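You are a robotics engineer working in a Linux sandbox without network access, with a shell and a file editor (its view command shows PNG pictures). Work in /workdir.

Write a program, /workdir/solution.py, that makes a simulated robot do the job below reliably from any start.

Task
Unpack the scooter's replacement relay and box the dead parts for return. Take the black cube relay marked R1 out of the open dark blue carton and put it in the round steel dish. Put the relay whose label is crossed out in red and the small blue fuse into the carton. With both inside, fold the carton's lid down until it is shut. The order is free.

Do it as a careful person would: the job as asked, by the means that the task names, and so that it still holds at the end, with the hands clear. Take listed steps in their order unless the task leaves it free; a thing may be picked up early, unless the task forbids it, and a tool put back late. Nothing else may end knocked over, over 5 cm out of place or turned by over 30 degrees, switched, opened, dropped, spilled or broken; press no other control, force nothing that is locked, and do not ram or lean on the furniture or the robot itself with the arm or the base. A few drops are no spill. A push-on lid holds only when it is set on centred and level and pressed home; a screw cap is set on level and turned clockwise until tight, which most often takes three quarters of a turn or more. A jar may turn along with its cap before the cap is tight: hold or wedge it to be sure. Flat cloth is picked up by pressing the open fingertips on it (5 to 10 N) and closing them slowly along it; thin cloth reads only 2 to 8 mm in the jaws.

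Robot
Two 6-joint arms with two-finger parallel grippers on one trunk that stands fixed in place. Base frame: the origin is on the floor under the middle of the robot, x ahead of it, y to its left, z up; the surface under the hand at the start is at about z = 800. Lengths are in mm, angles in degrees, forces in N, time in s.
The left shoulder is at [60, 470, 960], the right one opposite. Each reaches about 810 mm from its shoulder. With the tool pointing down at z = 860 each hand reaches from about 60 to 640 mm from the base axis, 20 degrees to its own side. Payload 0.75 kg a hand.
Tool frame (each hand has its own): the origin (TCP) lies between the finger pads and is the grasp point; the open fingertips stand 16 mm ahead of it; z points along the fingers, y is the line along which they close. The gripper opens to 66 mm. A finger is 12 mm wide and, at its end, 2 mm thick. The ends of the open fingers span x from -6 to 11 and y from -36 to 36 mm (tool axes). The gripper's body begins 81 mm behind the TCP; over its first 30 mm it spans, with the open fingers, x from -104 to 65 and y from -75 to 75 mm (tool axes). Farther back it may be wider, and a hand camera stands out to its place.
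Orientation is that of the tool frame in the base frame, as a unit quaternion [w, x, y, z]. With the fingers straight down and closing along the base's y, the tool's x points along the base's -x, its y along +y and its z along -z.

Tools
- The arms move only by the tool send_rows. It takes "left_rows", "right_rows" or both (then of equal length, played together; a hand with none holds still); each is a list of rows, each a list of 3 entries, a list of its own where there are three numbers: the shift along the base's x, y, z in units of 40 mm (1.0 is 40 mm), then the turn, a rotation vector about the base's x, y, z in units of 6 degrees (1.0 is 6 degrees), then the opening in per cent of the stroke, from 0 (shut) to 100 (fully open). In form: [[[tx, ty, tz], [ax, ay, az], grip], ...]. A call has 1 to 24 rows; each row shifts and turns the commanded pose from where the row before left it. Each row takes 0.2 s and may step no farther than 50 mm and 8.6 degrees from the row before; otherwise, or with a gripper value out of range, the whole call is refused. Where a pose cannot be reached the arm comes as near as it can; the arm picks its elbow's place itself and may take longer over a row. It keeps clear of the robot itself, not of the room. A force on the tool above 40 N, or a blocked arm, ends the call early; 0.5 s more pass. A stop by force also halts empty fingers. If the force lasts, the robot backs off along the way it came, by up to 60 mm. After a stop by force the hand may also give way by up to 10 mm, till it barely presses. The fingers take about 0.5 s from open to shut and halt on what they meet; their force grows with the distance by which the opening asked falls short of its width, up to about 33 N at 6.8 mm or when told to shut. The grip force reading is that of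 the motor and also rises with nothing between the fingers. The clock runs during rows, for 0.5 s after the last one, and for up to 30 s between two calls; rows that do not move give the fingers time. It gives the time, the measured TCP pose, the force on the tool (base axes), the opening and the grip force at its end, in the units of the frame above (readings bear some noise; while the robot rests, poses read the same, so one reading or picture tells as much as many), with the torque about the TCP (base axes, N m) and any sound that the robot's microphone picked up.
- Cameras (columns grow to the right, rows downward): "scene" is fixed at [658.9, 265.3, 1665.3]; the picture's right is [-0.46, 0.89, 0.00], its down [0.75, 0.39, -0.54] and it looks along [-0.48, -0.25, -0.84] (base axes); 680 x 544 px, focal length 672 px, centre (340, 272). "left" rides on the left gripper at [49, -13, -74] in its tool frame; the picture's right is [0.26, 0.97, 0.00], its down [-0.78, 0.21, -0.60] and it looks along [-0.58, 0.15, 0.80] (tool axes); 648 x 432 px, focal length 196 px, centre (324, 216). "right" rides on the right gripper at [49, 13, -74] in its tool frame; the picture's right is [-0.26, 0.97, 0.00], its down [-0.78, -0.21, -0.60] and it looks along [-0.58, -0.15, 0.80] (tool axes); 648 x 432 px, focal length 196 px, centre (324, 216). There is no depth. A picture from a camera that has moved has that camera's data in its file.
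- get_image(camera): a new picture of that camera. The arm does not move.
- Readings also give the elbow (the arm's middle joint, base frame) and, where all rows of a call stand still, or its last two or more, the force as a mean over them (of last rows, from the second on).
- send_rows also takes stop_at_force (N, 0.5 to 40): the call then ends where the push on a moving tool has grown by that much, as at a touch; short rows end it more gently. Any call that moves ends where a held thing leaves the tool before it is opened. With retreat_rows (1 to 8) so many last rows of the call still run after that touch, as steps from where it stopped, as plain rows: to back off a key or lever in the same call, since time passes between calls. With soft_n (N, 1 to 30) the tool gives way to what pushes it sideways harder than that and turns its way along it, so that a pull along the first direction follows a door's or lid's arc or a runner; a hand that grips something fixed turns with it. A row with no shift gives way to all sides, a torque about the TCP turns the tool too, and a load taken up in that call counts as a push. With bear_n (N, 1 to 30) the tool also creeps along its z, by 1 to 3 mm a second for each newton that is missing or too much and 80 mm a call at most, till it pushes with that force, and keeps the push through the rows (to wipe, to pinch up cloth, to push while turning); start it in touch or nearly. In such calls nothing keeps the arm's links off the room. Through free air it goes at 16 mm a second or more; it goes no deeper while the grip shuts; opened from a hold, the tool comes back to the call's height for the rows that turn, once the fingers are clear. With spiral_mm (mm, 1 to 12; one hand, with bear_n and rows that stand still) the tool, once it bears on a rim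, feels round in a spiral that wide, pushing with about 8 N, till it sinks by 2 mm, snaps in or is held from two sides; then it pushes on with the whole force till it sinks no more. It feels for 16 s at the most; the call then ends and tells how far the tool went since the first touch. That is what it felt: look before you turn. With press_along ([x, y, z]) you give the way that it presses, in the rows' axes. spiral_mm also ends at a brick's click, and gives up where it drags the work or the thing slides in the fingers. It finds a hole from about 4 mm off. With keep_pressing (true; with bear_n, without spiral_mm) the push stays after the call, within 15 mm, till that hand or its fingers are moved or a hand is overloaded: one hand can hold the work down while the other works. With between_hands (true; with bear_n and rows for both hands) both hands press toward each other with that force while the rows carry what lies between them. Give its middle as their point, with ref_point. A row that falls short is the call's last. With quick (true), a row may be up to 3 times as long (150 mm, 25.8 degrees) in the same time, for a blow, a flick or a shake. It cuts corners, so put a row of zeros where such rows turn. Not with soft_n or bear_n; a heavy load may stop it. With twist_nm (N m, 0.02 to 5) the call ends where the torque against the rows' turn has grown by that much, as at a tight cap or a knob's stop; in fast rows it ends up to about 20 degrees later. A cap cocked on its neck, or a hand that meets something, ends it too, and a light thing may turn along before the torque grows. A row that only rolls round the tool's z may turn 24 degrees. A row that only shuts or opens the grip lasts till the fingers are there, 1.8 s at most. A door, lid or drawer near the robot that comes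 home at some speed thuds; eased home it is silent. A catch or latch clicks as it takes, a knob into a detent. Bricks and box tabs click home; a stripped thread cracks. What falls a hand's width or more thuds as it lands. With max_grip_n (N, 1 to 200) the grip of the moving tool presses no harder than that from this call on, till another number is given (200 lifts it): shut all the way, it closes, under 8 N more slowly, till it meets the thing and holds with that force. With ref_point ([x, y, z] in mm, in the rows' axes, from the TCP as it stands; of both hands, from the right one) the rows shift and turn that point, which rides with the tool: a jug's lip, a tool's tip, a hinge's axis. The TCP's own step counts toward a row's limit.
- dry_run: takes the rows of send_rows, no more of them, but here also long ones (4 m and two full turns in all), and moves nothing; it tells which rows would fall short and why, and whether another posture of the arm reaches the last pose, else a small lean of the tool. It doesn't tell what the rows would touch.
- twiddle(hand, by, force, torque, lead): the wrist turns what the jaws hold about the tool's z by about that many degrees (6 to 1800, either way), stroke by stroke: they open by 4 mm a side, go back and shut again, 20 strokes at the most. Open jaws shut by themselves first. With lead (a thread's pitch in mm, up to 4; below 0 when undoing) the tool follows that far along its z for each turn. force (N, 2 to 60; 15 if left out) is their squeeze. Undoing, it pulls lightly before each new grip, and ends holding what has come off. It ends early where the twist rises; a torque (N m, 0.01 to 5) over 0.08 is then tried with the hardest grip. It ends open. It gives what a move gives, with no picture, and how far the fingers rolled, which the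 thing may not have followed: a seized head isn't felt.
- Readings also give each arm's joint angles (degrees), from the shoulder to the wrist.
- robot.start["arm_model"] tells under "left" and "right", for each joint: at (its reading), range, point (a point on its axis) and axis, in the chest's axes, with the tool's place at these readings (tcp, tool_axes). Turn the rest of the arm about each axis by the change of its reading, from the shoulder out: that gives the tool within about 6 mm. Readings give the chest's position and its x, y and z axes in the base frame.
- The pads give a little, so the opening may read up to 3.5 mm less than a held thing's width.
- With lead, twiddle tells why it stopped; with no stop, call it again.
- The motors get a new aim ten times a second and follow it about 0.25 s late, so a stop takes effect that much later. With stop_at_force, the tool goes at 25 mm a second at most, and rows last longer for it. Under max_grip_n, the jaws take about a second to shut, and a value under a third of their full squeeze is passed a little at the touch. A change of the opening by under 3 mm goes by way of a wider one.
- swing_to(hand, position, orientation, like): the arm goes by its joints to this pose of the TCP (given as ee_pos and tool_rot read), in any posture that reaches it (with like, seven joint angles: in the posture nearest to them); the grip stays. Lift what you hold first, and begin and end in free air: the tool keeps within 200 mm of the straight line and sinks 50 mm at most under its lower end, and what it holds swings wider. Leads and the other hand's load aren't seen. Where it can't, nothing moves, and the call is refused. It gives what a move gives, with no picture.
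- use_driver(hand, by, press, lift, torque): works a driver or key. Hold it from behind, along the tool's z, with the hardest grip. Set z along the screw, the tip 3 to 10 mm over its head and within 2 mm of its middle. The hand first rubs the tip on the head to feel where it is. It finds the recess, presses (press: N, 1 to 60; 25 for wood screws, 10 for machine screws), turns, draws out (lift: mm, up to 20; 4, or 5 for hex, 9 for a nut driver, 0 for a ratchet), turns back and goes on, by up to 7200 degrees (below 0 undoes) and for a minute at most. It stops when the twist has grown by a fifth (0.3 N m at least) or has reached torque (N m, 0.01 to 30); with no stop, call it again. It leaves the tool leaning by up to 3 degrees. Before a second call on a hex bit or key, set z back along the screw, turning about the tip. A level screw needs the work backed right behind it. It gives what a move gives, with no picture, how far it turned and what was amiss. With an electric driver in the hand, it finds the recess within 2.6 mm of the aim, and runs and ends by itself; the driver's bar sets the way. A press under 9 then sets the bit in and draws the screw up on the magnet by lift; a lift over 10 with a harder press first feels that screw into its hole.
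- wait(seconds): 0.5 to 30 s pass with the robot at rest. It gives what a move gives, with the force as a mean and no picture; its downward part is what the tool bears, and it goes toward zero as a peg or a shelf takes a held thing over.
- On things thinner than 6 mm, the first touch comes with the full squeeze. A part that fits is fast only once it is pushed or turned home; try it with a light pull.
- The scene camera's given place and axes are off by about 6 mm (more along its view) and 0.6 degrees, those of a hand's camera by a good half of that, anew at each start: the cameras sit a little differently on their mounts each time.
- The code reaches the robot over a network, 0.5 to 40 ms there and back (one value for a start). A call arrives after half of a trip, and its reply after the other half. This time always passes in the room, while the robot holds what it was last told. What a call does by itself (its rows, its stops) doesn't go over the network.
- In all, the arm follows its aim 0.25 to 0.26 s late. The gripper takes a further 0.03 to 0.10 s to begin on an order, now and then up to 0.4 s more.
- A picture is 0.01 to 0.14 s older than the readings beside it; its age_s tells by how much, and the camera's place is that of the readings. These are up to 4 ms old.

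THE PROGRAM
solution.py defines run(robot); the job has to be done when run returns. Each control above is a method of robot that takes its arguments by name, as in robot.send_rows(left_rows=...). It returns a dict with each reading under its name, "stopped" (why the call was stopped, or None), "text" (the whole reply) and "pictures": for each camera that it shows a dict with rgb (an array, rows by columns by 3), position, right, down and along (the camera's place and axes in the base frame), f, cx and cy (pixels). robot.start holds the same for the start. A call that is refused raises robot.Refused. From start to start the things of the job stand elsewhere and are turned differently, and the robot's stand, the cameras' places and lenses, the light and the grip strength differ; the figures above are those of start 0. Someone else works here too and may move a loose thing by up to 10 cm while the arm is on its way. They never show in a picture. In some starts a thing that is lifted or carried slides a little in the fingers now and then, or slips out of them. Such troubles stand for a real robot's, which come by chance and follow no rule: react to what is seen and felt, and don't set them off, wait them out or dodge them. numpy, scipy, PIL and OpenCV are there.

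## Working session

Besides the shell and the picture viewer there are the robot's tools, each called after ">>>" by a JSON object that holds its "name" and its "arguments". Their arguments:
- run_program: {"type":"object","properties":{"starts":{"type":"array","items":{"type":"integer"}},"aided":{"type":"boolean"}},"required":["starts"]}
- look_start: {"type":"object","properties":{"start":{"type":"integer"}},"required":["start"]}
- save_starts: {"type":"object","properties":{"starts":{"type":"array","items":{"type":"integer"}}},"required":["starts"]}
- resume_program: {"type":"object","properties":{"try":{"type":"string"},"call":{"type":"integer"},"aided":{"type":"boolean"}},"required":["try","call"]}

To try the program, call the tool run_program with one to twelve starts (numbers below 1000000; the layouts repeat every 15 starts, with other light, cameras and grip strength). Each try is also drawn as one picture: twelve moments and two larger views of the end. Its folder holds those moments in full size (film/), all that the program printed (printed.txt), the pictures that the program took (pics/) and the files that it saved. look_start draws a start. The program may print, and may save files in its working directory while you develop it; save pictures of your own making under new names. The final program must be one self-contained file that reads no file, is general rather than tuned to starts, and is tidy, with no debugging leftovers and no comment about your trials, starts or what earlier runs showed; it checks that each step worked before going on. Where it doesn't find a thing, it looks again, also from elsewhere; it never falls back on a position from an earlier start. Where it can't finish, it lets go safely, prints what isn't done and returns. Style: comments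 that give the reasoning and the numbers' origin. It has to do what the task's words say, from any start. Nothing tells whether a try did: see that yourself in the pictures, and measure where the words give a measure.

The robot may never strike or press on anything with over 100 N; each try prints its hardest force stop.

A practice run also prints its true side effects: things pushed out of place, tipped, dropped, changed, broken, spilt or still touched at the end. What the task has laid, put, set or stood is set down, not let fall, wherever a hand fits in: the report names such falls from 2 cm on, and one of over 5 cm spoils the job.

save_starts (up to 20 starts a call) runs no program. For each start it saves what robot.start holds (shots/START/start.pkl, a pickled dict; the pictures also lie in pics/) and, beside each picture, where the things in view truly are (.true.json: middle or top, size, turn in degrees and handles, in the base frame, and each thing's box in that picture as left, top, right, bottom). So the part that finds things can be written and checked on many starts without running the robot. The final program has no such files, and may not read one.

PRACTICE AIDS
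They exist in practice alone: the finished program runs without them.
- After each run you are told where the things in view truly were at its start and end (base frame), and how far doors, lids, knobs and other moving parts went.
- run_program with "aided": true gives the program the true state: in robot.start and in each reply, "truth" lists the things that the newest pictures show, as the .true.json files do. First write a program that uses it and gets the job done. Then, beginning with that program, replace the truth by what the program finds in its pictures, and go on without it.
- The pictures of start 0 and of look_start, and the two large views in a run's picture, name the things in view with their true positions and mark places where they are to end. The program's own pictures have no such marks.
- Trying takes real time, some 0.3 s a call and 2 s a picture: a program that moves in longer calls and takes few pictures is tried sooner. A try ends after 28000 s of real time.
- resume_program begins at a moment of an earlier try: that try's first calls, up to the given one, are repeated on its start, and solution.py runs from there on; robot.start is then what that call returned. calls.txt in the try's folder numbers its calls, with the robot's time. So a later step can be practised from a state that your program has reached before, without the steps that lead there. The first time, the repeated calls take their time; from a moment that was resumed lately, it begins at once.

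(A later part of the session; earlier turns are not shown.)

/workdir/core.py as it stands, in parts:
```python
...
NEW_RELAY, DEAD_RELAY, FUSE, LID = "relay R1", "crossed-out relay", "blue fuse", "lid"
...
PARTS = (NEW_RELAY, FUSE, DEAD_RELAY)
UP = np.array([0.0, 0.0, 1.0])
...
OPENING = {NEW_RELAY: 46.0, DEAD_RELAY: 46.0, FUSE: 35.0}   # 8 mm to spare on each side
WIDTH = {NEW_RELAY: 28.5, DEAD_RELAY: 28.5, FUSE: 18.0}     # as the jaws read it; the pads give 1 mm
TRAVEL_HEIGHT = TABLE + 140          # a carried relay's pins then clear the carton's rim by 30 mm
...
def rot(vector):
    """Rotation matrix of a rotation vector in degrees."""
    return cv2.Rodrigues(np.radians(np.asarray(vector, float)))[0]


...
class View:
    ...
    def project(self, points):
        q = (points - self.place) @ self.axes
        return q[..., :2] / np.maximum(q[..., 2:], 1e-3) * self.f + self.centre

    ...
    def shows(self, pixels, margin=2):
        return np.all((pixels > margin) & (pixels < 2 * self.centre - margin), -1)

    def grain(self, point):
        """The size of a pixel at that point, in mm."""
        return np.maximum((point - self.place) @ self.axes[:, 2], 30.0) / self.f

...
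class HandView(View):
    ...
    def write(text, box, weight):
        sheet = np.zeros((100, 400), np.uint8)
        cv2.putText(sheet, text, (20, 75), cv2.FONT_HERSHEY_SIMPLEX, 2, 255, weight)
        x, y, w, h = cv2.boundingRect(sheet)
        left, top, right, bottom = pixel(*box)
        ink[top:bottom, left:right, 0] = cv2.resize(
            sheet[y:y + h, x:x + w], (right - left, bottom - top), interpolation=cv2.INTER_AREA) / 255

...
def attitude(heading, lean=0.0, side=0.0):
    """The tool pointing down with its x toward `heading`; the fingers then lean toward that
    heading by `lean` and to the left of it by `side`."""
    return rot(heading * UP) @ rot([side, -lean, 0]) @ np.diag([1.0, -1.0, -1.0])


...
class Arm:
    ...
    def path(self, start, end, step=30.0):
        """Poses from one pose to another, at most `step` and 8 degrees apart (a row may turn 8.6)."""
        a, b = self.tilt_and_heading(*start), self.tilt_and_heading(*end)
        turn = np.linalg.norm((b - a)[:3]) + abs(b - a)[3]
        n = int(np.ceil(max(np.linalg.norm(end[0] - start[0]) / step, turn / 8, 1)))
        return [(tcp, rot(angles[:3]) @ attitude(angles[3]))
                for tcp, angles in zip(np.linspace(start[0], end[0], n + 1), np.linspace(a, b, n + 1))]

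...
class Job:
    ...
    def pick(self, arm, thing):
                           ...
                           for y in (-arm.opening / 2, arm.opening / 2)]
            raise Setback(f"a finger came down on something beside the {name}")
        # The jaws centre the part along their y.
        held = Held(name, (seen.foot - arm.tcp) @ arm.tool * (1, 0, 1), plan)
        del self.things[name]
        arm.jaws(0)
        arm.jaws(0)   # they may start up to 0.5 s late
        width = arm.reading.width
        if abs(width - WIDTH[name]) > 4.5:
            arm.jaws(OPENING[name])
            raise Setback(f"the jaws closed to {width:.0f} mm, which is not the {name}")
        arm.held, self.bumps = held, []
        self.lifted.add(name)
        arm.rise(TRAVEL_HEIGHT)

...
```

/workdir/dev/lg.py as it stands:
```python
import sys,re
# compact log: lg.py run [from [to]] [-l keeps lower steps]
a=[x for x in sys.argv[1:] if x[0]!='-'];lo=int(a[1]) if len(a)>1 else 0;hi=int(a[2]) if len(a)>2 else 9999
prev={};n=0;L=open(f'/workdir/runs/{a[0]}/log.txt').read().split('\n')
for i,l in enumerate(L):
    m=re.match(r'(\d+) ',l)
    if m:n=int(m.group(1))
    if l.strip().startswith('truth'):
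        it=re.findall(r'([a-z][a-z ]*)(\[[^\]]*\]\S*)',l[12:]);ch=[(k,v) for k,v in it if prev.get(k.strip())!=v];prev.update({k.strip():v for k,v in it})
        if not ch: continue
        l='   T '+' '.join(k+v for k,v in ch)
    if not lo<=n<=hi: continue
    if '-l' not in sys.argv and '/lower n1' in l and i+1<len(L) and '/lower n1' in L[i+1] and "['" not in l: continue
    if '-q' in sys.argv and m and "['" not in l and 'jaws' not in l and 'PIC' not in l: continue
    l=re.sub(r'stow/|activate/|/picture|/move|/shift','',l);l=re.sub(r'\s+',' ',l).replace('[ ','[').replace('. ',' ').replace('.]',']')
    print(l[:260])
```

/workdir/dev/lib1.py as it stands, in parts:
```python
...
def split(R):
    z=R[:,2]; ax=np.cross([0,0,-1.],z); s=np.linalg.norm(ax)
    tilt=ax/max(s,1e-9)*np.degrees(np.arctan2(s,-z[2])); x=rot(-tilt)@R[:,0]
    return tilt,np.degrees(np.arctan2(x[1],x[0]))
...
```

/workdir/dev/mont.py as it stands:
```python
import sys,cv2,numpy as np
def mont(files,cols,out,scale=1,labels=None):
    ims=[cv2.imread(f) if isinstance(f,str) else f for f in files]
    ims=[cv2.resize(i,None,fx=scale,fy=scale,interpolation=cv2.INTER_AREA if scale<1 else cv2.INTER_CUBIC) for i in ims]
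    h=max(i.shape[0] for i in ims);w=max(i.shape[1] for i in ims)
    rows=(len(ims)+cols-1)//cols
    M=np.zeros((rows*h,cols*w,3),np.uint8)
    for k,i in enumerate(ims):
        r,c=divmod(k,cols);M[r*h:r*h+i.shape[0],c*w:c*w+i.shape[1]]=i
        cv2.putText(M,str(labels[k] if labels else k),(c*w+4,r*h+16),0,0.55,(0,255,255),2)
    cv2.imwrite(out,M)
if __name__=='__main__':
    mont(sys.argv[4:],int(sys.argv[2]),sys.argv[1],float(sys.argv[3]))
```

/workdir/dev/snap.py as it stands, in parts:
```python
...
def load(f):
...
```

```bash
cd /workdir && python - <<'E'
p='src/c_arm.py';s=open(p).read()
s=s.replace("return rot(heading * UP) @ rot([side, -lean, 0]) @ np.diag([1.0, -1.0, -1.0])","return rot(heading * UP) @ rot([side, 0, 0]) @ rot([0, -lean, 0]) @ np.diag([1.0, -1.0, -1.0])")
open(p,'w').write(s)
p='src/e_job.py';s=open(p).read()
s=s.replace("        if abs(width - WIDTH[name]) > 4.5:\n","        if not WIDTH[name][0] < width < WIDTH[name][1]:\n")
open(p,'w').write(s)
p='src/a_head.py';s=open(p).read()
s=s.replace("WIDTH = {NEW_RELAY: 28.5, DEAD_RELAY: 28.5, FUSE: 18.0}     # as the jaws read it; the pads give 1 mm",
"# What the jaws may read on a part: the pads give up to 3.5 mm, and one that sits askew reads more.\nWIDTH = {NEW_RELAY: (24, 38), DEAD_RELAY: (24, 38), FUSE: (11, 23)}")
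open(p,'w').write(s)
E
bash dev/build.sh; OMP_NUM_THREADS=1 python dev/t_lid.py | tail -20
cat > dev/exp_slip.py <<'E'
# development only: each part falls once on its way; the job has to recover
import sys; sys.path.insert(0,'/workdir/dev')
import harness, numpy as np
from core import *
def run(robot):
    rng=np.random.default_rng(int(abs(robot.start['left_ee_pos'][1])*10))
    harness.run(robot,None,{n:[str(rng.choice(['pick/rise','put/travel']))] for n in PARTS})
E
cp dev/exp_slip.py solution.py
```

```text
340 0 0 | l (8, 35, 90) c3.9 r[481. 535. 443. 368.] p59 roll[75. 59. 52. 61.] room0 | r (8, 35, 90) c3.9 r[481. 535. 443. 368.] p59 roll[-75. -59. -52. -61.] room0
340 50 0 | l (8, 25, 90) c2.5 r[483. 533. 440. 359.] p66 roll[72. 57. 48. 46.] room0 | r (0, 45, 90) c6.0 r[504. 560. 465. 396.] p64 roll[-80. -64. -67. -91.] room0
390 0 0 | l (8, 45, 90) c7.3 r[504. 549. 447. 371.] p60 roll[ 85.  69.  72. 104.] room0 | r (8, 45, 90) c7.3 r[504. 549. 447. 371.] p60 roll[ -85.  -69.  -72. -104.] room0
390 50 0 | l (8, 35, 90) c4.7 r[508. 548. 445. 362.] p66 roll[81. 66. 64. 79.] room0 | r (8, 45, 90) c11.4 r[521. 575. 478. 408.] p59 roll[-78. -61. -64. -91.] room0
      l [ 380.  250. 1000.] [457.  80. 135. -35.] 79      l [ 350.  120. 1000.] [514.  85.  80. -50.] 66      l [365.  75. 950.] [511.  73. 118. -56.] 63      l [360.  75. 960.] [516.  75. 120. -56.] 67      l [380. 110. 960.] [542.  91.  47. -51.] 29      l [360. 260. 980.] [405.  67. 128. -39.] 103      l [500. 280. 980.] [527.  85.  85. -28.] 21      l [430. 380. 980.] [418.  68. 128. -18.] 158
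      r [ 380. -150. 1000.] [ 512.   85. -135.   45.] 84      r [ 336.  -42. 1000.] [562.  93. -80.  57.] 81      r [350.   1. 950.] [ 562.   81. -120.   62.] 61      r [343.  -3. 960.] [ 562.   83. -121.   62.] 70      r [348. -56. 960.] [563.  95. -47.  58.] 57      r [ 360. -160.  980.] [ 462.   71. -129.   49.] 110      r [ 491. -186.  980.] [561.  91. -86.  37.] 42      r [ 430. -280.  980.] [ 448.   70. -129.   31.] 167
450 50 0 | l (8, 45, 90) c12.2 r[546. 578. 466. 384.] p70 roll[ 86.  71.  81. 107.] room0 | r (24, 45, 90) c50.0 r[523. 580. 483. 417.] p45 roll[-75. -53. -49. -99.] room0
490 0 0 | l (24, 45, 90) c51.5 r[541. 586. 480. 407.] p50 roll[ 80.  60.  65. 117.] room0 | r (24, 45, 90) c51.5 r[541. 586. 480. 407.] p50 roll[ -80.  -60.  -65. -117.] room0
390 150 0 | l (8, 15, 90) c2.3 r[514. 548. 443. 351.] p77 roll[79. 64. 58. 55.] room2 | r (0, 15, 45) cinf r[662. 737. 657. 595.] p102 roll[-91. -85. -77. -74.] room1
      l [ 380.  350. 1000.] [418.  78. 135. -21.] 79      l [ 350.  220. 1000.] [452.  80.  80. -41.] 64      l [365. 175. 950.] [443.  66. 116. -49.] 61      l [360. 175. 960.] [448.  68. 118. -49.] 65      l [380. 210. 960.] [478.  83.  45. -43.] 24      l [360. 360. 980.] [367.  66. 127. -25.] 97      l [500. 380. 980.] [500.  82.  84. -16.] 23      l [430. 480. 980.] [409.  67. 128.  -3.] 155
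      r [ 368.  -66. 1000.] [ 562.   93. -135.   53.] 107      r [ 300.  -14. 1000.] [568.  94. -80.  62.] 117      r [314.  25. 950.] [ 565.   82. -120.   67.] 61      r [308.  21. 960.] [ 566.   84. -121.   66.] 71      r [312. -28. 960.] [567.  96. -47.  63.] 100      r [360. -60. 980.] [ 530.   78. -131.   57.] 115      r [ 449. -125.  980.] [565.  92. -86.  45.] 101      r [ 430. -180.  980.] [ 496.   74. -130.   41.] 169
390 -100 0 | l (16, 45, 90) c27.3 r[519. 584. 497. 436.] p52 roll[70. 49. 45. 63.] room0 | r (8, 25, 90) c3.3 r[512. 548. 444. 356.] p71 roll[-79. -64. -60. -64.] room0
390 50 20 | l (0, 25, 90) c1.5 r[460. 531. 462. 398.] p68 roll[58. 44. 31. 27.] room0 | r (0, 15, 45) cinf r[691. 725. 612. 526.] p107 roll[-116. -108. -102. -108.] room1
390 0 -20 | l (24, 35, 90) c38.5 r[564. 585. 467. 379.] p62 roll[ 86.  71.  78. 105.] room0 | r (0, 35, 90) c2.5 r[448. 524. 459. 402.] p57 roll[-61. -46. -33. -33.] room0
300 0 0 | l (8, 25, 90) c2.5 r[472. 534. 453. 381.] p65 roll[64. 49. 36. 29.] room0 | r (8, 25, 90) c2.5 r[472. 534. 453. 381.] p65 roll[-64. -49. -36. -29.] room0
```

>>> {"name": "run_program", "arguments": {"starts": [45,46,47,49,50], "aided": true}}

```text
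start 45: the program ran to its end; ended at 484 s after 394 calls; force stops 0; side effects: blown fuse was let fall 2 cm into its place; picture: runs/018_start45/film.png
truly, at the start (base frame, mm): relay middle [340.0, 50.0, 824.0], turned -90.0 degrees; steel dish middle [387.0, 262.0, 812.0], turned -74.0 degrees; crossed-out relay middle [336.0, -81.0, 820.0], turned 23.0 degrees; controller carton top [340.0, 50.0, 804.0], turned -90.0 degrees; blown fuse middle [297.0, -130.0, 802.0], turned -90.0 degrees; controller carton middle [340.0, 50.0, 836.0], turned -90.0 degrees; carton lid middle [422.0, 50.0, 949.0], turned to 95.0 degrees (shut 0.0, open 170.0); blue ring lug middle [491.0, -76.0, 803.0], turned -85.0 degrees; green ring lug middle [525.0, -64.0, 803.0], turned -89.0 degrees; relay middle [530.0, 180.0, 820.0], turned -76.0 degrees; yellow ring lug middle [559.0, -52.0, 803.0], turned -93.0 degrees; socket wrench middle [515.0, -284.0, 806.0], turned -81.0 degrees; blue phase wire middle [573.0, -179.0, 804.0]
truly, at the end (base frame, mm): relay middle [386.0, 264.0, 824.0], turned -91.0 degrees; steel dish middle [385.0, 263.0, 812.0], turned -74.0 degrees; crossed-out relay middle [341.0, 27.0, 819.0], turned -90.0 degrees; controller carton top [340.0, 50.0, 804.0], turned -90.0 degrees; blown fuse middle [298.0, -124.0, 809.0], turned -37.0 degrees; controller carton middle [340.0, 50.0, 836.0], turned -90.0 degrees; carton lid middle [422.0, 50.0, 949.0], turned to 95.0 degrees (shut 0.0, open 170.0); socket wrench middle [515.0, -284.0, 806.0], turned -81.0 degrees; lead battery middle [540.0, 390.0, 851.0], turned 2.0 degrees; right bench drawer middle [355.0, -240.0, 684.0], slid to 0.0 (shut 0.0, open 320.0); insulating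 tape middle [520.0, -440.0, 809.0], turned -90.0 degrees; relay middle [530.0, 180.0, 820.0], turned -76.0 degrees; left bench drawer middle [355.0, 440.0, 684.0], slid to 0.0 (shut 0.0, open 320.0); red bench probe middle [528.0, 454.0, 805.0], turned -174.0 degrees
truly, parts that move: carton lid turns from 0 (shut) to 170 (open) degrees: 95 at the start, 95 to 95 on the way, 95 at the end; left bench drawer slides from 0 (shut) to 320 (open) mm: 0 at the start, 0 to 0 on the way, 0 at the end; right bench drawer slides from 0 (shut) to 320 (open) mm: 0 at the start, 0 to 0 on the way, 0 at the end; tester power switch turns from -16 (shut) to 16 (open) degrees: -16 at the start, -16 to -16 on the way, -16 at the end; relay test button slides from 0 (shut) to 4 (open) mm: -0 at the start, -0 to -0 on the way, -0 at the end
Setback: the relay R1 slipped out of the fingers.
The relay R1 is in its place.
Setback: the blue fuse slipped out of the fingers.
Setback: the blue fuse is nowhere to be seen.
Setback: the blue fuse is nowhere to be seen.
Setback: the blue fuse is nowhere to be seen.
Setback: the blue fuse is nowhere to be seen.
Setback: the blue fuse is nowhere to be seen.
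Setback: the blue fuse is nowhere to be seen.
Setback: the blue fuse is nowhere to be seen.
Setback: the crossed-out relay slipped out of the fingers.
The crossed-out relay is in its place.
Not done: the blue fuse is not in its place.
Not done: the lid is not shut.
calls 394 pics 108 cpu 69

start 46: the program ran to its end; ended at 306 s after 239 calls; force stops 0; side effects: relay held was dropped, not set down; relay was let fall 10 cm into its place; picture: runs/018_start46/film.png
truly, at the start (base frame, mm): relay middle [340.0, 0.0, 824.0], turned -90.0 degrees; steel dish middle [339.0, 273.0, 812.0], turned 136.0 degrees; crossed-out relay middle [296.0, -262.0, 820.0], turned 140.0 degrees; controller carton top [340.0, 0.0, 804.0], turned -90.0 degrees; blown fuse middle [297.0, -180.0, 802.0], turned -90.0 degrees; controller carton middle [340.0, 0.0, 836.0], turned -90.0 degrees; carton lid middle [422.0, 0.0, 949.0], turned to 95.0 degrees (shut 0.0, open 170.0); blue ring lug middle [491.0, -126.0, 803.0], turned -85.0 degrees; relay middle [530.0, 130.0, 820.0], turned -76.0 degrees; green ring lug middle [525.0, -114.0, 803.0], turned -89.0 degrees; yellow ring lug middle [559.0, -102.0, 803.0], turned -93.0 degrees
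truly, at the end (base frame, mm): relay middle [324.0, 70.0, 818.0], turned -180.0 degrees; steel dish middle [339.0, 273.0, 812.0], turned 136.0 degrees; crossed-out relay middle [332.0, 18.0, 818.0], turned 98.0 degrees; controller carton top [340.0, -1.0, 804.0], turned -90.0 degrees; blown fuse middle [330.0, -16.0, 806.0], turned -75.0 degrees; controller carton middle [340.0, -1.0, 836.0], turned -90.0 degrees; carton lid middle [421.0, -1.0, 949.0], turned to 95.1 degrees (shut 0.0, open 170.0); socket wrench middle [515.0, -334.0, 806.0], turned -81.0 degrees; lead battery middle [540.0, 340.0, 851.0], turned 2.0 degrees; right bench drawer middle [355.0, -290.0, 684.0], slid to 0.0 (shut 0.0, open 320.0); left bench drawer middle [355.0, 390.0, 684.0], slid to 0.0 (shut 0.0, open 320.0); blue ring lug middle [491.0, -126.0, 803.0], turned -85.0 degrees; insulating tape middle [520.0, -490.0, 809.0], turned -90.0 degrees; relay middle [530.0, 130.0, 820.0], turned -76.0 degrees
truly, parts that move: carton lid turns from 0 (shut) to 170 (open) degrees: 95 at the start, 95 to 95.1 on the way, 95.1 at the end; left bench drawer slides from 0 (shut) to 320 (open) mm: 0 at the start, 0 to 0 on the way, 0 at the end; right bench drawer slides from 0 (shut) to 320 (open) mm: 0 at the start, 0 to 0 on the way, 0 at the end; tester power switch turns from -16 (shut) to 16 (open) degrees: -16 at the start, -16 to -16 on the way, -16 at the end; relay test button slides from 0 (shut) to 4 (open) mm: -0 at the start, -0 to -0 on the way, -0 at the end
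Setback: the relay R1 slipped out of the fingers.
Setback: neither hand can get at the relay R1.
Setback: neither hand can get at the relay R1.
Setback: neither hand can get at the relay R1.
Setback: neither hand can get at the relay R1.
Setback: neither hand can get at the relay R1.
Setback: neither hand can get at the relay R1.
Setback: neither hand can get at the relay R1.
Setback: the blue fuse slipped out of the fingers.
The blue fuse is in its place.
Setback: the crossed-out relay slipped out of the fingers.
The crossed-out relay is in its place.
Not done: the relay R1 is not in its place.
Not done: the lid is not shut.
calls 239 pics 46 cpu 73

start 47: the program ran to its end; ended at 309 s after 288 calls; force stops 0; side effects: none; picture: runs/018_start47/film.png
truly, at the start (base frame, mm): relay middle [340.0, 0.0, 824.0], turned -90.0 degrees; steel dish middle [307.0, 317.0, 812.0], turned -2.0 degrees; crossed-out relay middle [379.0, -224.0, 820.0], turned -45.0 degrees; controller carton top [340.0, 0.0, 804.0], turned -90.0 degrees; blown fuse middle [297.0, -180.0, 802.0], turned -90.0 degrees; controller carton middle [340.0, 0.0, 836.0], turned -90.0 degrees; carton lid middle [422.0, 0.0, 949.0], turned to 95.0 degrees (shut 0.0, open 170.0); blue ring lug middle [491.0, -126.0, 803.0], turned -85.0 degrees; relay middle [510.0, 0.0, 820.0], turned -40.0 degrees; relay middle [530.0, 130.0, 820.0], turned -76.0 degrees; green ring lug middle [525.0, -114.0, 803.0], turned -89.0 degrees; yellow ring lug middle [559.0, -102.0, 803.0], turned -93.0 degrees
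truly, at the end (base frame, mm): relay middle [297.0, 323.0, 818.0], turned 2.0 degrees; steel dish middle [305.0, 324.0, 812.0], turned -1.0 degrees; controller carton middle [338.0, -6.0, 836.0], turned -90.0 degrees; carton lid middle [338.0, -6.0, 874.0], turned to -0.0 degrees (shut 0.0, open 170.0); lead battery middle [540.0, 340.0, 851.0], turned 2.0 degrees; socket wrench middle [515.0, -334.0, 806.0], turned -81.0 degrees; right bench drawer middle [355.0, -290.0, 684.0], slid to 0.0 (shut 0.0, open 320.0); blue ring lug middle [491.0, -126.0, 803.0], turned -85.0 degrees; left bench drawer middle [355.0, 390.0, 684.0], slid to 0.0 (shut 0.0, open 320.0); red bench probe middle [528.0, 404.0, 805.0], turned -174.0 degrees; relay middle [530.0, 130.0, 820.0], turned -76.0 degrees; insulating tape middle [520.0, -490.0, 809.0], turned -90.0 degrees
truly, parts that move: carton lid turns from 0 (shut) to 170 (open) degrees: 95 at the start, -0 to 95 on the way, -0 at the end; left bench drawer slides from 0 (shut) to 320 (open) mm: 0 at the start, 0 to 0 on the way, 0 at the end; right bench drawer slides from 0 (shut) to 320 (open) mm: 0 at the start, 0 to 0 on the way, 0 at the end; tester power switch turns from -16 (shut) to 16 (open) degrees: -16 at the start, -16 to -16 on the way, -16 at the end; relay test button slides from 0 (shut) to 4 (open) mm: -0 at the start, -0 to -0 on the way, -0 at the end
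Setback: the relay R1 slipped out of the fingers.
The relay R1 is in its place.
Setback: the blue fuse slipped out of the fingers.
The blue fuse is in its place.
Setback: the crossed-out relay slipped out of the fingers.
The crossed-out relay is in its place.
The lid is shut.
calls 288 pics 40 cpu 62

start 49: the program ran to its end; ended at 315 s after 307 calls; force stops 0; side effects: none; picture: runs/018_start49/film.png
truly, at the start (base frame, mm): relay middle [340.0, 0.0, 824.0], turned -90.0 degrees; steel dish middle [347.0, 261.0, 812.0], turned -44.0 degrees; crossed-out relay middle [441.0, -225.0, 820.0], turned -58.0 degrees; controller carton top [340.0, 0.0, 804.0], turned -90.0 degrees; blown fuse middle [297.0, -180.0, 802.0], turned -90.0 degrees; controller carton middle [340.0, 0.0, 836.0], turned -90.0 degrees; carton lid middle [422.0, 0.0, 949.0], turned to 95.0 degrees (shut 0.0, open 170.0); blue ring lug middle [491.0, -126.0, 803.0], turned -85.0 degrees; relay middle [510.0, 0.0, 820.0], turned -40.0 degrees; relay middle [530.0, 130.0, 820.0], turned -76.0 degrees; green ring lug middle [525.0, -114.0, 803.0], turned -89.0 degrees; yellow ring lug middle [559.0, -102.0, 803.0], turned -93.0 degrees
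truly, at the end (base frame, mm): relay middle [345.0, 268.0, 824.0], turned -92.0 degrees; steel dish middle [346.0, 261.0, 812.0], turned -44.0 degrees; controller carton middle [338.0, -3.0, 836.0], turned -89.0 degrees; carton lid middle [338.0, -3.0, 874.0], turned to -0.0 degrees (shut 0.0, open 170.0); lead battery middle [540.0, 340.0, 851.0], turned 2.0 degrees; socket wrench middle [515.0, -334.0, 806.0], turned -82.0 degrees; right bench drawer middle [355.0, -290.0, 684.0], slid to 0.0 (shut 0.0, open 320.0); blue ring lug middle [491.0, -126.0, 803.0], turned -85.0 degrees; red bench probe middle [528.0, 404.0, 805.0], turned -174.0 degrees; left bench drawer middle [355.0, 390.0, 684.0], slid to 0.0 (shut 0.0, open 320.0); insulating tape middle [520.0, -490.0, 809.0], turned -90.0 degrees; relay middle [530.0, 130.0, 820.0], turned -76.0 degrees; green ring lug middle [525.0, -114.0, 803.0], turned -89.0 degrees; blue phase wire middle [573.0, -229.0, 804.0]
truly, parts that move: carton lid turns from 0 (shut) to 170 (open) degrees: 95 at the start, -0 to 95.2 on the way, -0 at the end; left bench drawer slides from 0 (shut) to 320 (open) mm: 0 at the start, 0 to 0 on the way, 0 at the end; right bench drawer slides from 0 (shut) to 320 (open) mm: 0 at the start, 0 to 0 on the way, 0 at the end; tester power switch turns from -16 (shut) to 16 (open) degrees: -16 at the start, -16 to -16 on the way, -16 at the end; relay test button slides from 0 (shut) to 4 (open) mm: -0 at the start, -0 to -0 on the way, -0 at the end
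Setback: the relay R1 slipped out of the fingers.
The relay R1 is in its place.
Setback: the blue fuse slipped out of the fingers.
The blue fuse is in its place.
Setback: the crossed-out relay slipped out of the fingers.
The crossed-out relay is in its place.
The lid is shut.
calls 307 pics 48 cpu 45

start 50: the program ran to its end; ended at 323 s after 311 calls; force stops 0; side effects: fuse was dropped, not set down; blown fuse was let fall 12 cm into its place; picture: runs/018_start50/film.png
truly, at the start (base frame, mm): relay middle [390.0, 0.0, 824.0], turned -90.0 degrees; steel dish middle [367.0, 301.0, 812.0], turned 82.0 degrees; crossed-out relay middle [446.0, -219.0, 820.0], turned 90.0 degrees; controller carton top [390.0, 0.0, 804.0], turned -90.0 degrees; blown fuse middle [347.0, -180.0, 802.0], turned -90.0 degrees; controller carton middle [390.0, 0.0, 836.0], turned -90.0 degrees; carton lid middle [472.0, 0.0, 949.0], turned to 95.0 degrees (shut 0.0, open 170.0); blue ring lug middle [541.0, -126.0, 803.0], turned -85.0 degrees; relay middle [560.0, 0.0, 820.0], turned -40.0 degrees; relay middle [580.0, 130.0, 820.0], turned -76.0 degrees; green ring lug middle [575.0, -114.0, 803.0], turned -89.0 degrees
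truly, at the end (base frame, mm): relay middle [368.0, 302.0, 824.0], turned -90.0 degrees; steel dish middle [367.0, 301.0, 812.0], turned 82.0 degrees; controller carton middle [387.0, 4.0, 836.0], turned -90.0 degrees; carton lid middle [387.0, 4.0, 874.0], turned to -0.0 degrees (shut 0.0, open 170.0); right bench drawer middle [405.0, -290.0, 684.0], slid to 0.0 (shut 0.0, open 320.0); socket wrench middle [565.0, -334.0, 806.0], turned -81.0 degrees; lead battery middle [590.0, 340.0, 851.0], turned 2.0 degrees; left bench drawer middle [405.0, 390.0, 684.0], slid to 0.0 (shut 0.0, open 320.0)
truly, parts that move: carton lid turns from 0 (shut) to 170 (open) degrees: 95 at the start, -0 to 95.1 on the way, -0 at the end; left bench drawer slides from 0 (shut) to 320 (open) mm: 0 at the start, 0 to 0 on the way, 0 at the end; right bench drawer slides from 0 (shut) to 320 (open) mm: 0 at the start, 0 to 0 on the way, 0 at the end; tester power switch turns from -16 (shut) to 16 (open) degrees: -16 at the start, -16 to -16 on the way, -16 at the end
Setback: the relay R1 slipped out of the fingers.
The relay R1 is in its place.
Setback: the blue fuse slipped out of the fingers.
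The blue fuse is in its place.
Setback: the crossed-out relay slipped out of the fingers.
The crossed-out relay is in its place.
The lid is shut.
calls 311 pics 44 cpu 50
```

```bash
cd /workdir && python dev/lg.py 018_start45 100 175 -q | cut -c1-200 | head -50; echo; python dev/lg.py 018_start50 120 190 -q | cut -c1-220 | head -40; echo;  python dev/lg.py 018_start46 30 70 -q | cut -c1-220 | head -20
```

```text
108 PIC right pick/see/look
 seen crossed[333.7 -77.1 800 ]24 upright 0.90 blue fu[292.9 -127.5 800 ]-179 flat 0.88 dish [387.2 265.6 800 ] carton [343.5 53 0.6 94.9] (2, 0)
125 t121 r pick/jaws n1 d[0 0 0] p[285.8 -129.9 815.6] h1 F[-4.4, -5.6, -0.2] w18.5 g22.1 r395 
126 t122 r pick/jaws n1 d[0 0 0] p[285.7 -130.1 815.7] h1 F[-2.6, -5.7, -0.3] w18.5 g22.6 r395 
 TEST drop of blue fuse at row 3
Setback: the blue fuse slipped out of the fingers.
131 PIC scene find/search/overview/scene
 T blown f[298 -124 809]-37.0/180
 seen relay R[387.6 267.1 803 ]271 upright 0.88 dish [384.5 266.5 800 ] carton [343.5 53 0.6 94.9] (157, 0)
133 PIC left find/search/look
 seen dish [385.5 267.5 800 ] carton [343.4 53.1 0.8 94.9] (63, 0)
135 PIC left find/search/look
 seen dish [385.5 267.5 800 ] carton [343.6 54.1 0.5 94.9] (100, 0)
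137 PIC left find/search/look
 seen relay R[388.1 268.2 803 ]269 upright 0.90 dish [386.5 267 800 ] carton [343.1 51.9 -0.1 94.9] (33, 0)
139 PIC left find/search/look
 seen dish [387.5 268 800 ] carton [343.1 51.9 -0.1 94.9] (25, 9)
141 PIC left find/search/look
 seen dish [387 267.5 800 ] carton [343.1 51.9 -0.1 94.9] (19, 0)
144 PIC right find/search/look
 seen crossed[339.3 -77.6 800 ]23 upright 0.83 dish [385 267 800] carton [341.7 52.1 1.7 94.9] (54, 0)
147 PIC right find/search/look
 seen relay R[387.1 268.7 803 ]272 upright 0.88 crossed[338.7 -79.7 800 ]24 upright 0.92 dish [386 262 800] carton [341.6 51.9 0.4 94.9] (93, 1)
150 PIC right find/search/look
 seen crossed[338.3 -77.1 800 ]24 upright 0.88 dish [386 262 800] carton [340.8 58.1 2.3 94.9] (55, 0)
152 PIC right find/search/look
 seen crossed[341.8 -86.1 800 ]24 upright 0.82 dish [390 249.5 800 ] carton [340.8 58.1 2.3 94.9] (5, 16)
154 PIC right find/search/look
 seen dish [390 249.5 800 ] carton [340.8 58.1 2.3 94.9] (2, 3)
Setback: the blue fuse is nowhere to be seen.
156 PIC scene find/search/overview/scene
 seen relay R[387.6 267.1 803 ]271 upright 0.88 dish [384.5 266.5 800 ] carton [340.8 58.1 2.3 94.9] (116, 13)
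158 PIC left find/search/look
 seen dish [385.5 267.5 800 ] carton [343.5 53 0.7 94.9] (63, 0)
160 PIC left find/search/look
 seen dish [385.5 267.5 800 ] carton [343.4 54.2 0.5 94.9] (102, 1)
162 PIC left find/search/look
 seen relay R[388.5 267.6 803 ]269 upright 0.90 dish [386.5 267 800 ] carton [343.7 51.2 -0.1 94.9] (35, 0)
164 PIC left find/search/look
 seen dish [387.5 268 800 ] carton [343.7 51.2 -0.1 94.9] (26, 10)
166 PIC left find/search/look
 seen dish [387 267.5 800 ] carton [343.7 51.2 -0.1 94.9] (20, 0)
169 PIC right find/search/look
 seen crossed[339.3 -77.6 800 ]23 upright 0.84 dish [385 265.5 800 ] carton [341.5 51.9 1.7 94.9] (55, 0)
172 PIC right find/search/look
 seen relay R[386.6 268.1 803 ]272 upright 0.89 crossed[338.3 -79.7 800 ]24 upright 0.92 dish [386 260.5 800 ] carton [341.5 51.8 0.5 94.9] (91, 1)
175 PIC right find/search/look
 seen crossed[338.4 -77.1 800 ]24 upright 0.88 dish [386 260.5 800 ] carton [341.2 58.4 2.3 94.9] (56, 0)

122 t118 r pick/jaws n1 d[0 0 0] p[341.8 -185.5 817 ] h1 F[-0.2, -0.2, 0.3] w18.3 g33.6 r394 
123 t118 r pick/jaws n1 d[0 0 0] p[341.6 -185.6 817 ] h1 F[-2.1, -0.7, 0.3] w18.3 g33.2 r394 
126 PIC scene put/scene
 T blown f[347 -184 930]-91.0/85
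 TEST drop of blue fuse at row 5
127 t124 r put/travel n10 d[39.6 166.6 -4.9] p[385.2 -22.4 950.3] h-1 F[-14.0, -21.4, -5.9] w0.0 g24.4 r569 ['heard: thud']
Setback: the blue fuse slipped out of the fingers.
129 PIC scene find/search/overview/scene
 T blown f[381 -42 806]-90.0/87
 seen relay R[375 306.1 803 ]273 upright 0.84 crossed[452 -218.5 800 ]89 upright 0.85 dish [375.5 301 800 ] carton [397.6 1.6 -0.1 95 ] (100, 0)
131 PIC left find/search/look
 seen crossed[455.4 -220.4 800 ]90 upright 0.90 blue fu[385.6 -41.4 804 ]180 flat 1.00 dish [373.5 303.5 800 ] carton [397.3 1.8 0.3 95 ] (67, 0)
135 PIC right pick/see/look
 seen relay R[377.6 298.3 803 ]269 upright 0.87 blue fu[384.9 -48.4 804 ]179 flat 1.00 dish [376 289.5 800 ] carton [399.3 -6.7 -0.6 95 ] (66, 1)
138 PIC right pick/see/look
 seen relay R[377.2 304.2 803 ]271 upright 0.89 blue fu[384.8 -47.4 804 ]179 flat 1.00 dish [377 296.5 800 ] carton [397.5 -5.9 -0.5 95 ] (48, 0)
148 PIC right pick/see/look
 seen blue fu[383.9 -48 804 ]179 flat 0.99 dish [377 296.5 800 ] carton [397.5 -5.9 -0.5 95 ] (6, 0)
159 t161 r pick/jaws n1 d[0 0 0] p[378.9 -49.7 821.2] h-1 F[2.4, 3.7, 1.4] w18.3 g33.0 r534 
160 t161 r pick/jaws n1 d[0 0 0] p[378.9 -49.8 821.1] h-1 F[2.8, 1.8, 1.5] w18.3 g33.3 r534 
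163 PIC scene put/scene
 T blown f[384 -42 933]-91.0/86 control[391 1 836]-90.0/0 carton [472 1 949]95.0/
165 PIC right put/look
 T blown f[386 -12 932]-88.0/97
 seen relay R[377.7 302.8 803 ]271 upright 0.89 dish [378 296 800] carton [398.3 -4.6 -0.7 95 ] (53, 0)
189 t183 r put/set_down/jaws n1 d[0 0 0] p[380.3 -32.4 823.4] h0 F[-8.5, -13.8, -4.0] w35.3 g0.1 r551 

32 PIC scene put/scene
 T relay[340 1 929]-91.0/3
 TEST drop of relay R1 at row 4
Setback: the relay R1 slipped out of the fingers.
36 PIC scene find/search/overview/scene
 T relay[324 71 818]165.0/90
 seen relay R[323.5 72.9 804 ]160 lying 0.87 blue fu[299.1 -181.2 800 ]177 flat 0.85 crossed[300.9 -263.4 800 ]140 upright 0.84 dish [341 271 800] carton [344.6 -0.2 0.4 95.2] (156, 0)
Setback: neither hand can get at the relay R1.
38 PIC left find/search/look
 seen blue fu[300.8 -181.6 800 ]176 flat 0.88 crossed[303.3 -262.9 800 ]139 upright 0.84 relay R[324.9 73.1 804 ]161 lying 0.89 dish [342 273.5 800 ] carton [345.1 -0.2 0.4 95.2] (64, 0)
Setback: neither hand can get at the relay R1.
40 PIC left find/search/look
 seen blue fu[300.3 -180.6 800 ]169 flat 0.80 crossed[302.3 -262.4 800 ]140 upright 0.81 relay R[324.1 73 804 ]161 lying 0.90 dish [342 273.5 800 ] carton [344.4 -0.4 0 95.2] (92, 0)
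Setback: neither hand can get at the relay R1.
42 PIC left find/search/look
 seen crossed[302.2 -262.5 800 ]138 upright 0.84 dish [344.5 273 800 ] carton [345 -0.4 0.5 95.2] (52, 0)
44 PIC left find/search/look
 seen dish [345.5 275.5 800 ] carton [345 -0.4 0.5 95.2] (25, 7)
46 PIC left find/search/look
 seen dish [343.5 273.5 800 ] carton [345 -0.4 0.5 95.2] (0, 7)
```

```bash
cd /workdir/dev && cat > crop.py <<'E'
from snap import *
# crop.py run x y z half from to
run=sys.argv[1];c=np.array(sys.argv[2:5],float);h=float(sys.argv[5]);ims=[];lab=[]
for f in sorted(glob.glob(f'/workdir/runs/{run}/snap_*')):
    n=int(f.split('_')[-2])
    if not int(sys.argv[6])<=n<=int(sys.argv[7]): continue
    v=load(f);p=v.project(c)
    if not v.shows(p,5) or (c-v.place)@v.axes[:,2]<20: continue
    k=int(h/v.grain(c));ims.append(cv2.resize(cv2.getRectSubPix(v.bgr,(2*k,2*k),tuple(map(float,p))),(200,200),interpolation=cv2.INTER_CUBIC));lab.append(f'{n}{v.cam[0]}')
mont(ims[:24],8,'m1.png',1.0,lab)
E
python crop.py 018_start45 300 -124 806 40 129 156
```

```text
(no output)
```

View /workdir/dev/m1.png

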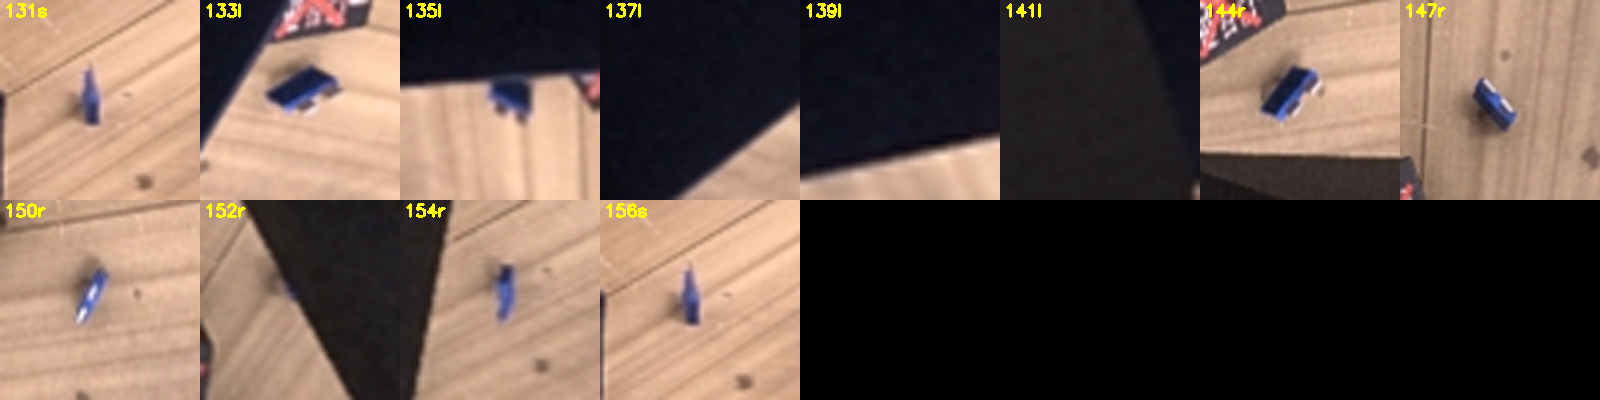

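```bash
cd /workdir && for r in 45 46 47 49 50; do echo == $r; python dev/lg.py 018_start$r -q | grep -A7 'TEST drop' | grep -E 'TEST|^ T |put/|pick/' | grep -v PIC | cut -c1-150; done; python dev/lg.py 018_start45 330 400 -q | grep -E "jaws| T " | cut -c1-200
```

```text
== 45
 TEST drop of relay R1 at row 5
34 t39 l put/travel n11 d[-39.9 189.9 0 ] p[297.1 243.3 963 ] h-1 F[8.4, -8.6, 0.8] w0.0 g17.4 r373 ['heard: thud']
 T relay[313 182 820]-91.0/0
 TEST drop of blue fuse at row 3
 T blown f[298 -124 809]-37.0/180
 TEST drop of crossed-out relay at row 22
333 t422 r put/travel n24 d[-26.2 -42.3 0 ] p[322.8 -132.2 958.2] h-113 F[11.5, 12.4, -0.6] w0.0 g17.2 r459 ['heard: thud']
 T crossed[286 -232 815]166.0/90
== 46
 TEST drop of relay R1 at row 4
 T relay[324 71 818]165.0/90
 TEST drop of blue fuse at row 5
 T blown f[296 -181 802]-87.0/87
 TEST drop of crossed-out relay at row 3
 T crossed[242 -244 814]135.0/90
== 47
 TEST drop of relay R1 at row 9
34 t38 l put/travel n15 d[-31.9 311.2 -8.2] p[307.7 317.5 963.1] h43 F[10.9, -8.4, 3.2] w0.0 g15.6 r343 ['heard: thud']
 T relay[451 137 814]-12.0/90 steel d[306 323 812]-1.0/0 control[340 -3 836]-90.0/0 carton [422 -3 949]94.9/
 TEST drop of blue fuse at row 6
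 T blown f[296 -182 802]-89.0/87
 TEST drop of crossed-out relay at row 3
 T crossed[334 -270 815]-51.0/90
== 49
 TEST drop of relay R1 at row 5
33 t38 l put/travel n11 d[4.9 197.8 -3.7] p[333.7 196.5 960 ] h-0 F[11.0, -12.5, 1.7] w0.0 g16.0 r424 ['heard: thud']
 T relay[343 144 820]-90.0/0
 TEST drop of blue fuse at row 2
121 t116 r put/travel n8 d[25.6 111.7 -3.1] p[308.3 -72.2 954.8] h10 F[-8.9, -13.8, -3.0] w0.0 g14.3 r504 ['heard: thud']
 T blown f[320 -131 802]-86.0/87
 TEST drop of crossed-out relay at row 3
226 t228 r put/travel n9 d[-133.3 -2 0 ] p[307.1 -226.3 955.2] h-148 F[13.3, 11.0, 0.3] w0.0 g16.1 r430 ['heard: thud']
 T crossed[365 -227 820]-58.0/0
== 50
 TEST drop of relay R1 at row 6
35 t39 l put/travel n12 d[-19.3 238.7 -4.7] p[376.1 239.2 963 ] h-0 F[11.1, -12.4, 0.6] w0.0 g25.9 r387 ['heard: thud']
 T relay[378 178 820]-91.0/0
 TEST drop of blue fuse at row 5
127 t124 r put/travel n10 d[39.6 166.6 -4.9] p[385.2 -22.4 950.3] h-1 F[-14.0, -21.4, -5.9] w0.0 g24.4 r569 ['heard: thud']
 T blown f[381 -42 806]-90.0/87
 TEST drop of crossed-out relay at row 5
 T crossed[433 -265 814]-145.0/90
 T crossed[338 -85 930]22.0/3
 T crossed[286 -232 815]166.0/90
356 t449 r pick/jaws n1 d[0 0 0] p[286.7 -218.9 823.2] h-104 F[3.9, 5.6, 8.3] w27.9 g21.8 r389 
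357 t450 r pick/jaws n1 d[0 0 0] p[286.7 -219 823.1] h-104 F[4.3, 7.1, 9.1] w27.9 g22.3 r388 
 T crossed[284 -234 937]165.0/92
 T crossed[361 35 932]-77.0/82
 T crossed[337 29 930]-90.0/88
389 t477 r put/set_down/jaws n1 d[0 0 0] p[325.7 26.8 826.2] h-0 F[3.5, 8.7, 0.6] w46.0 g0.0 r545 
 T crossed[341 27 819]-90.0/90
```

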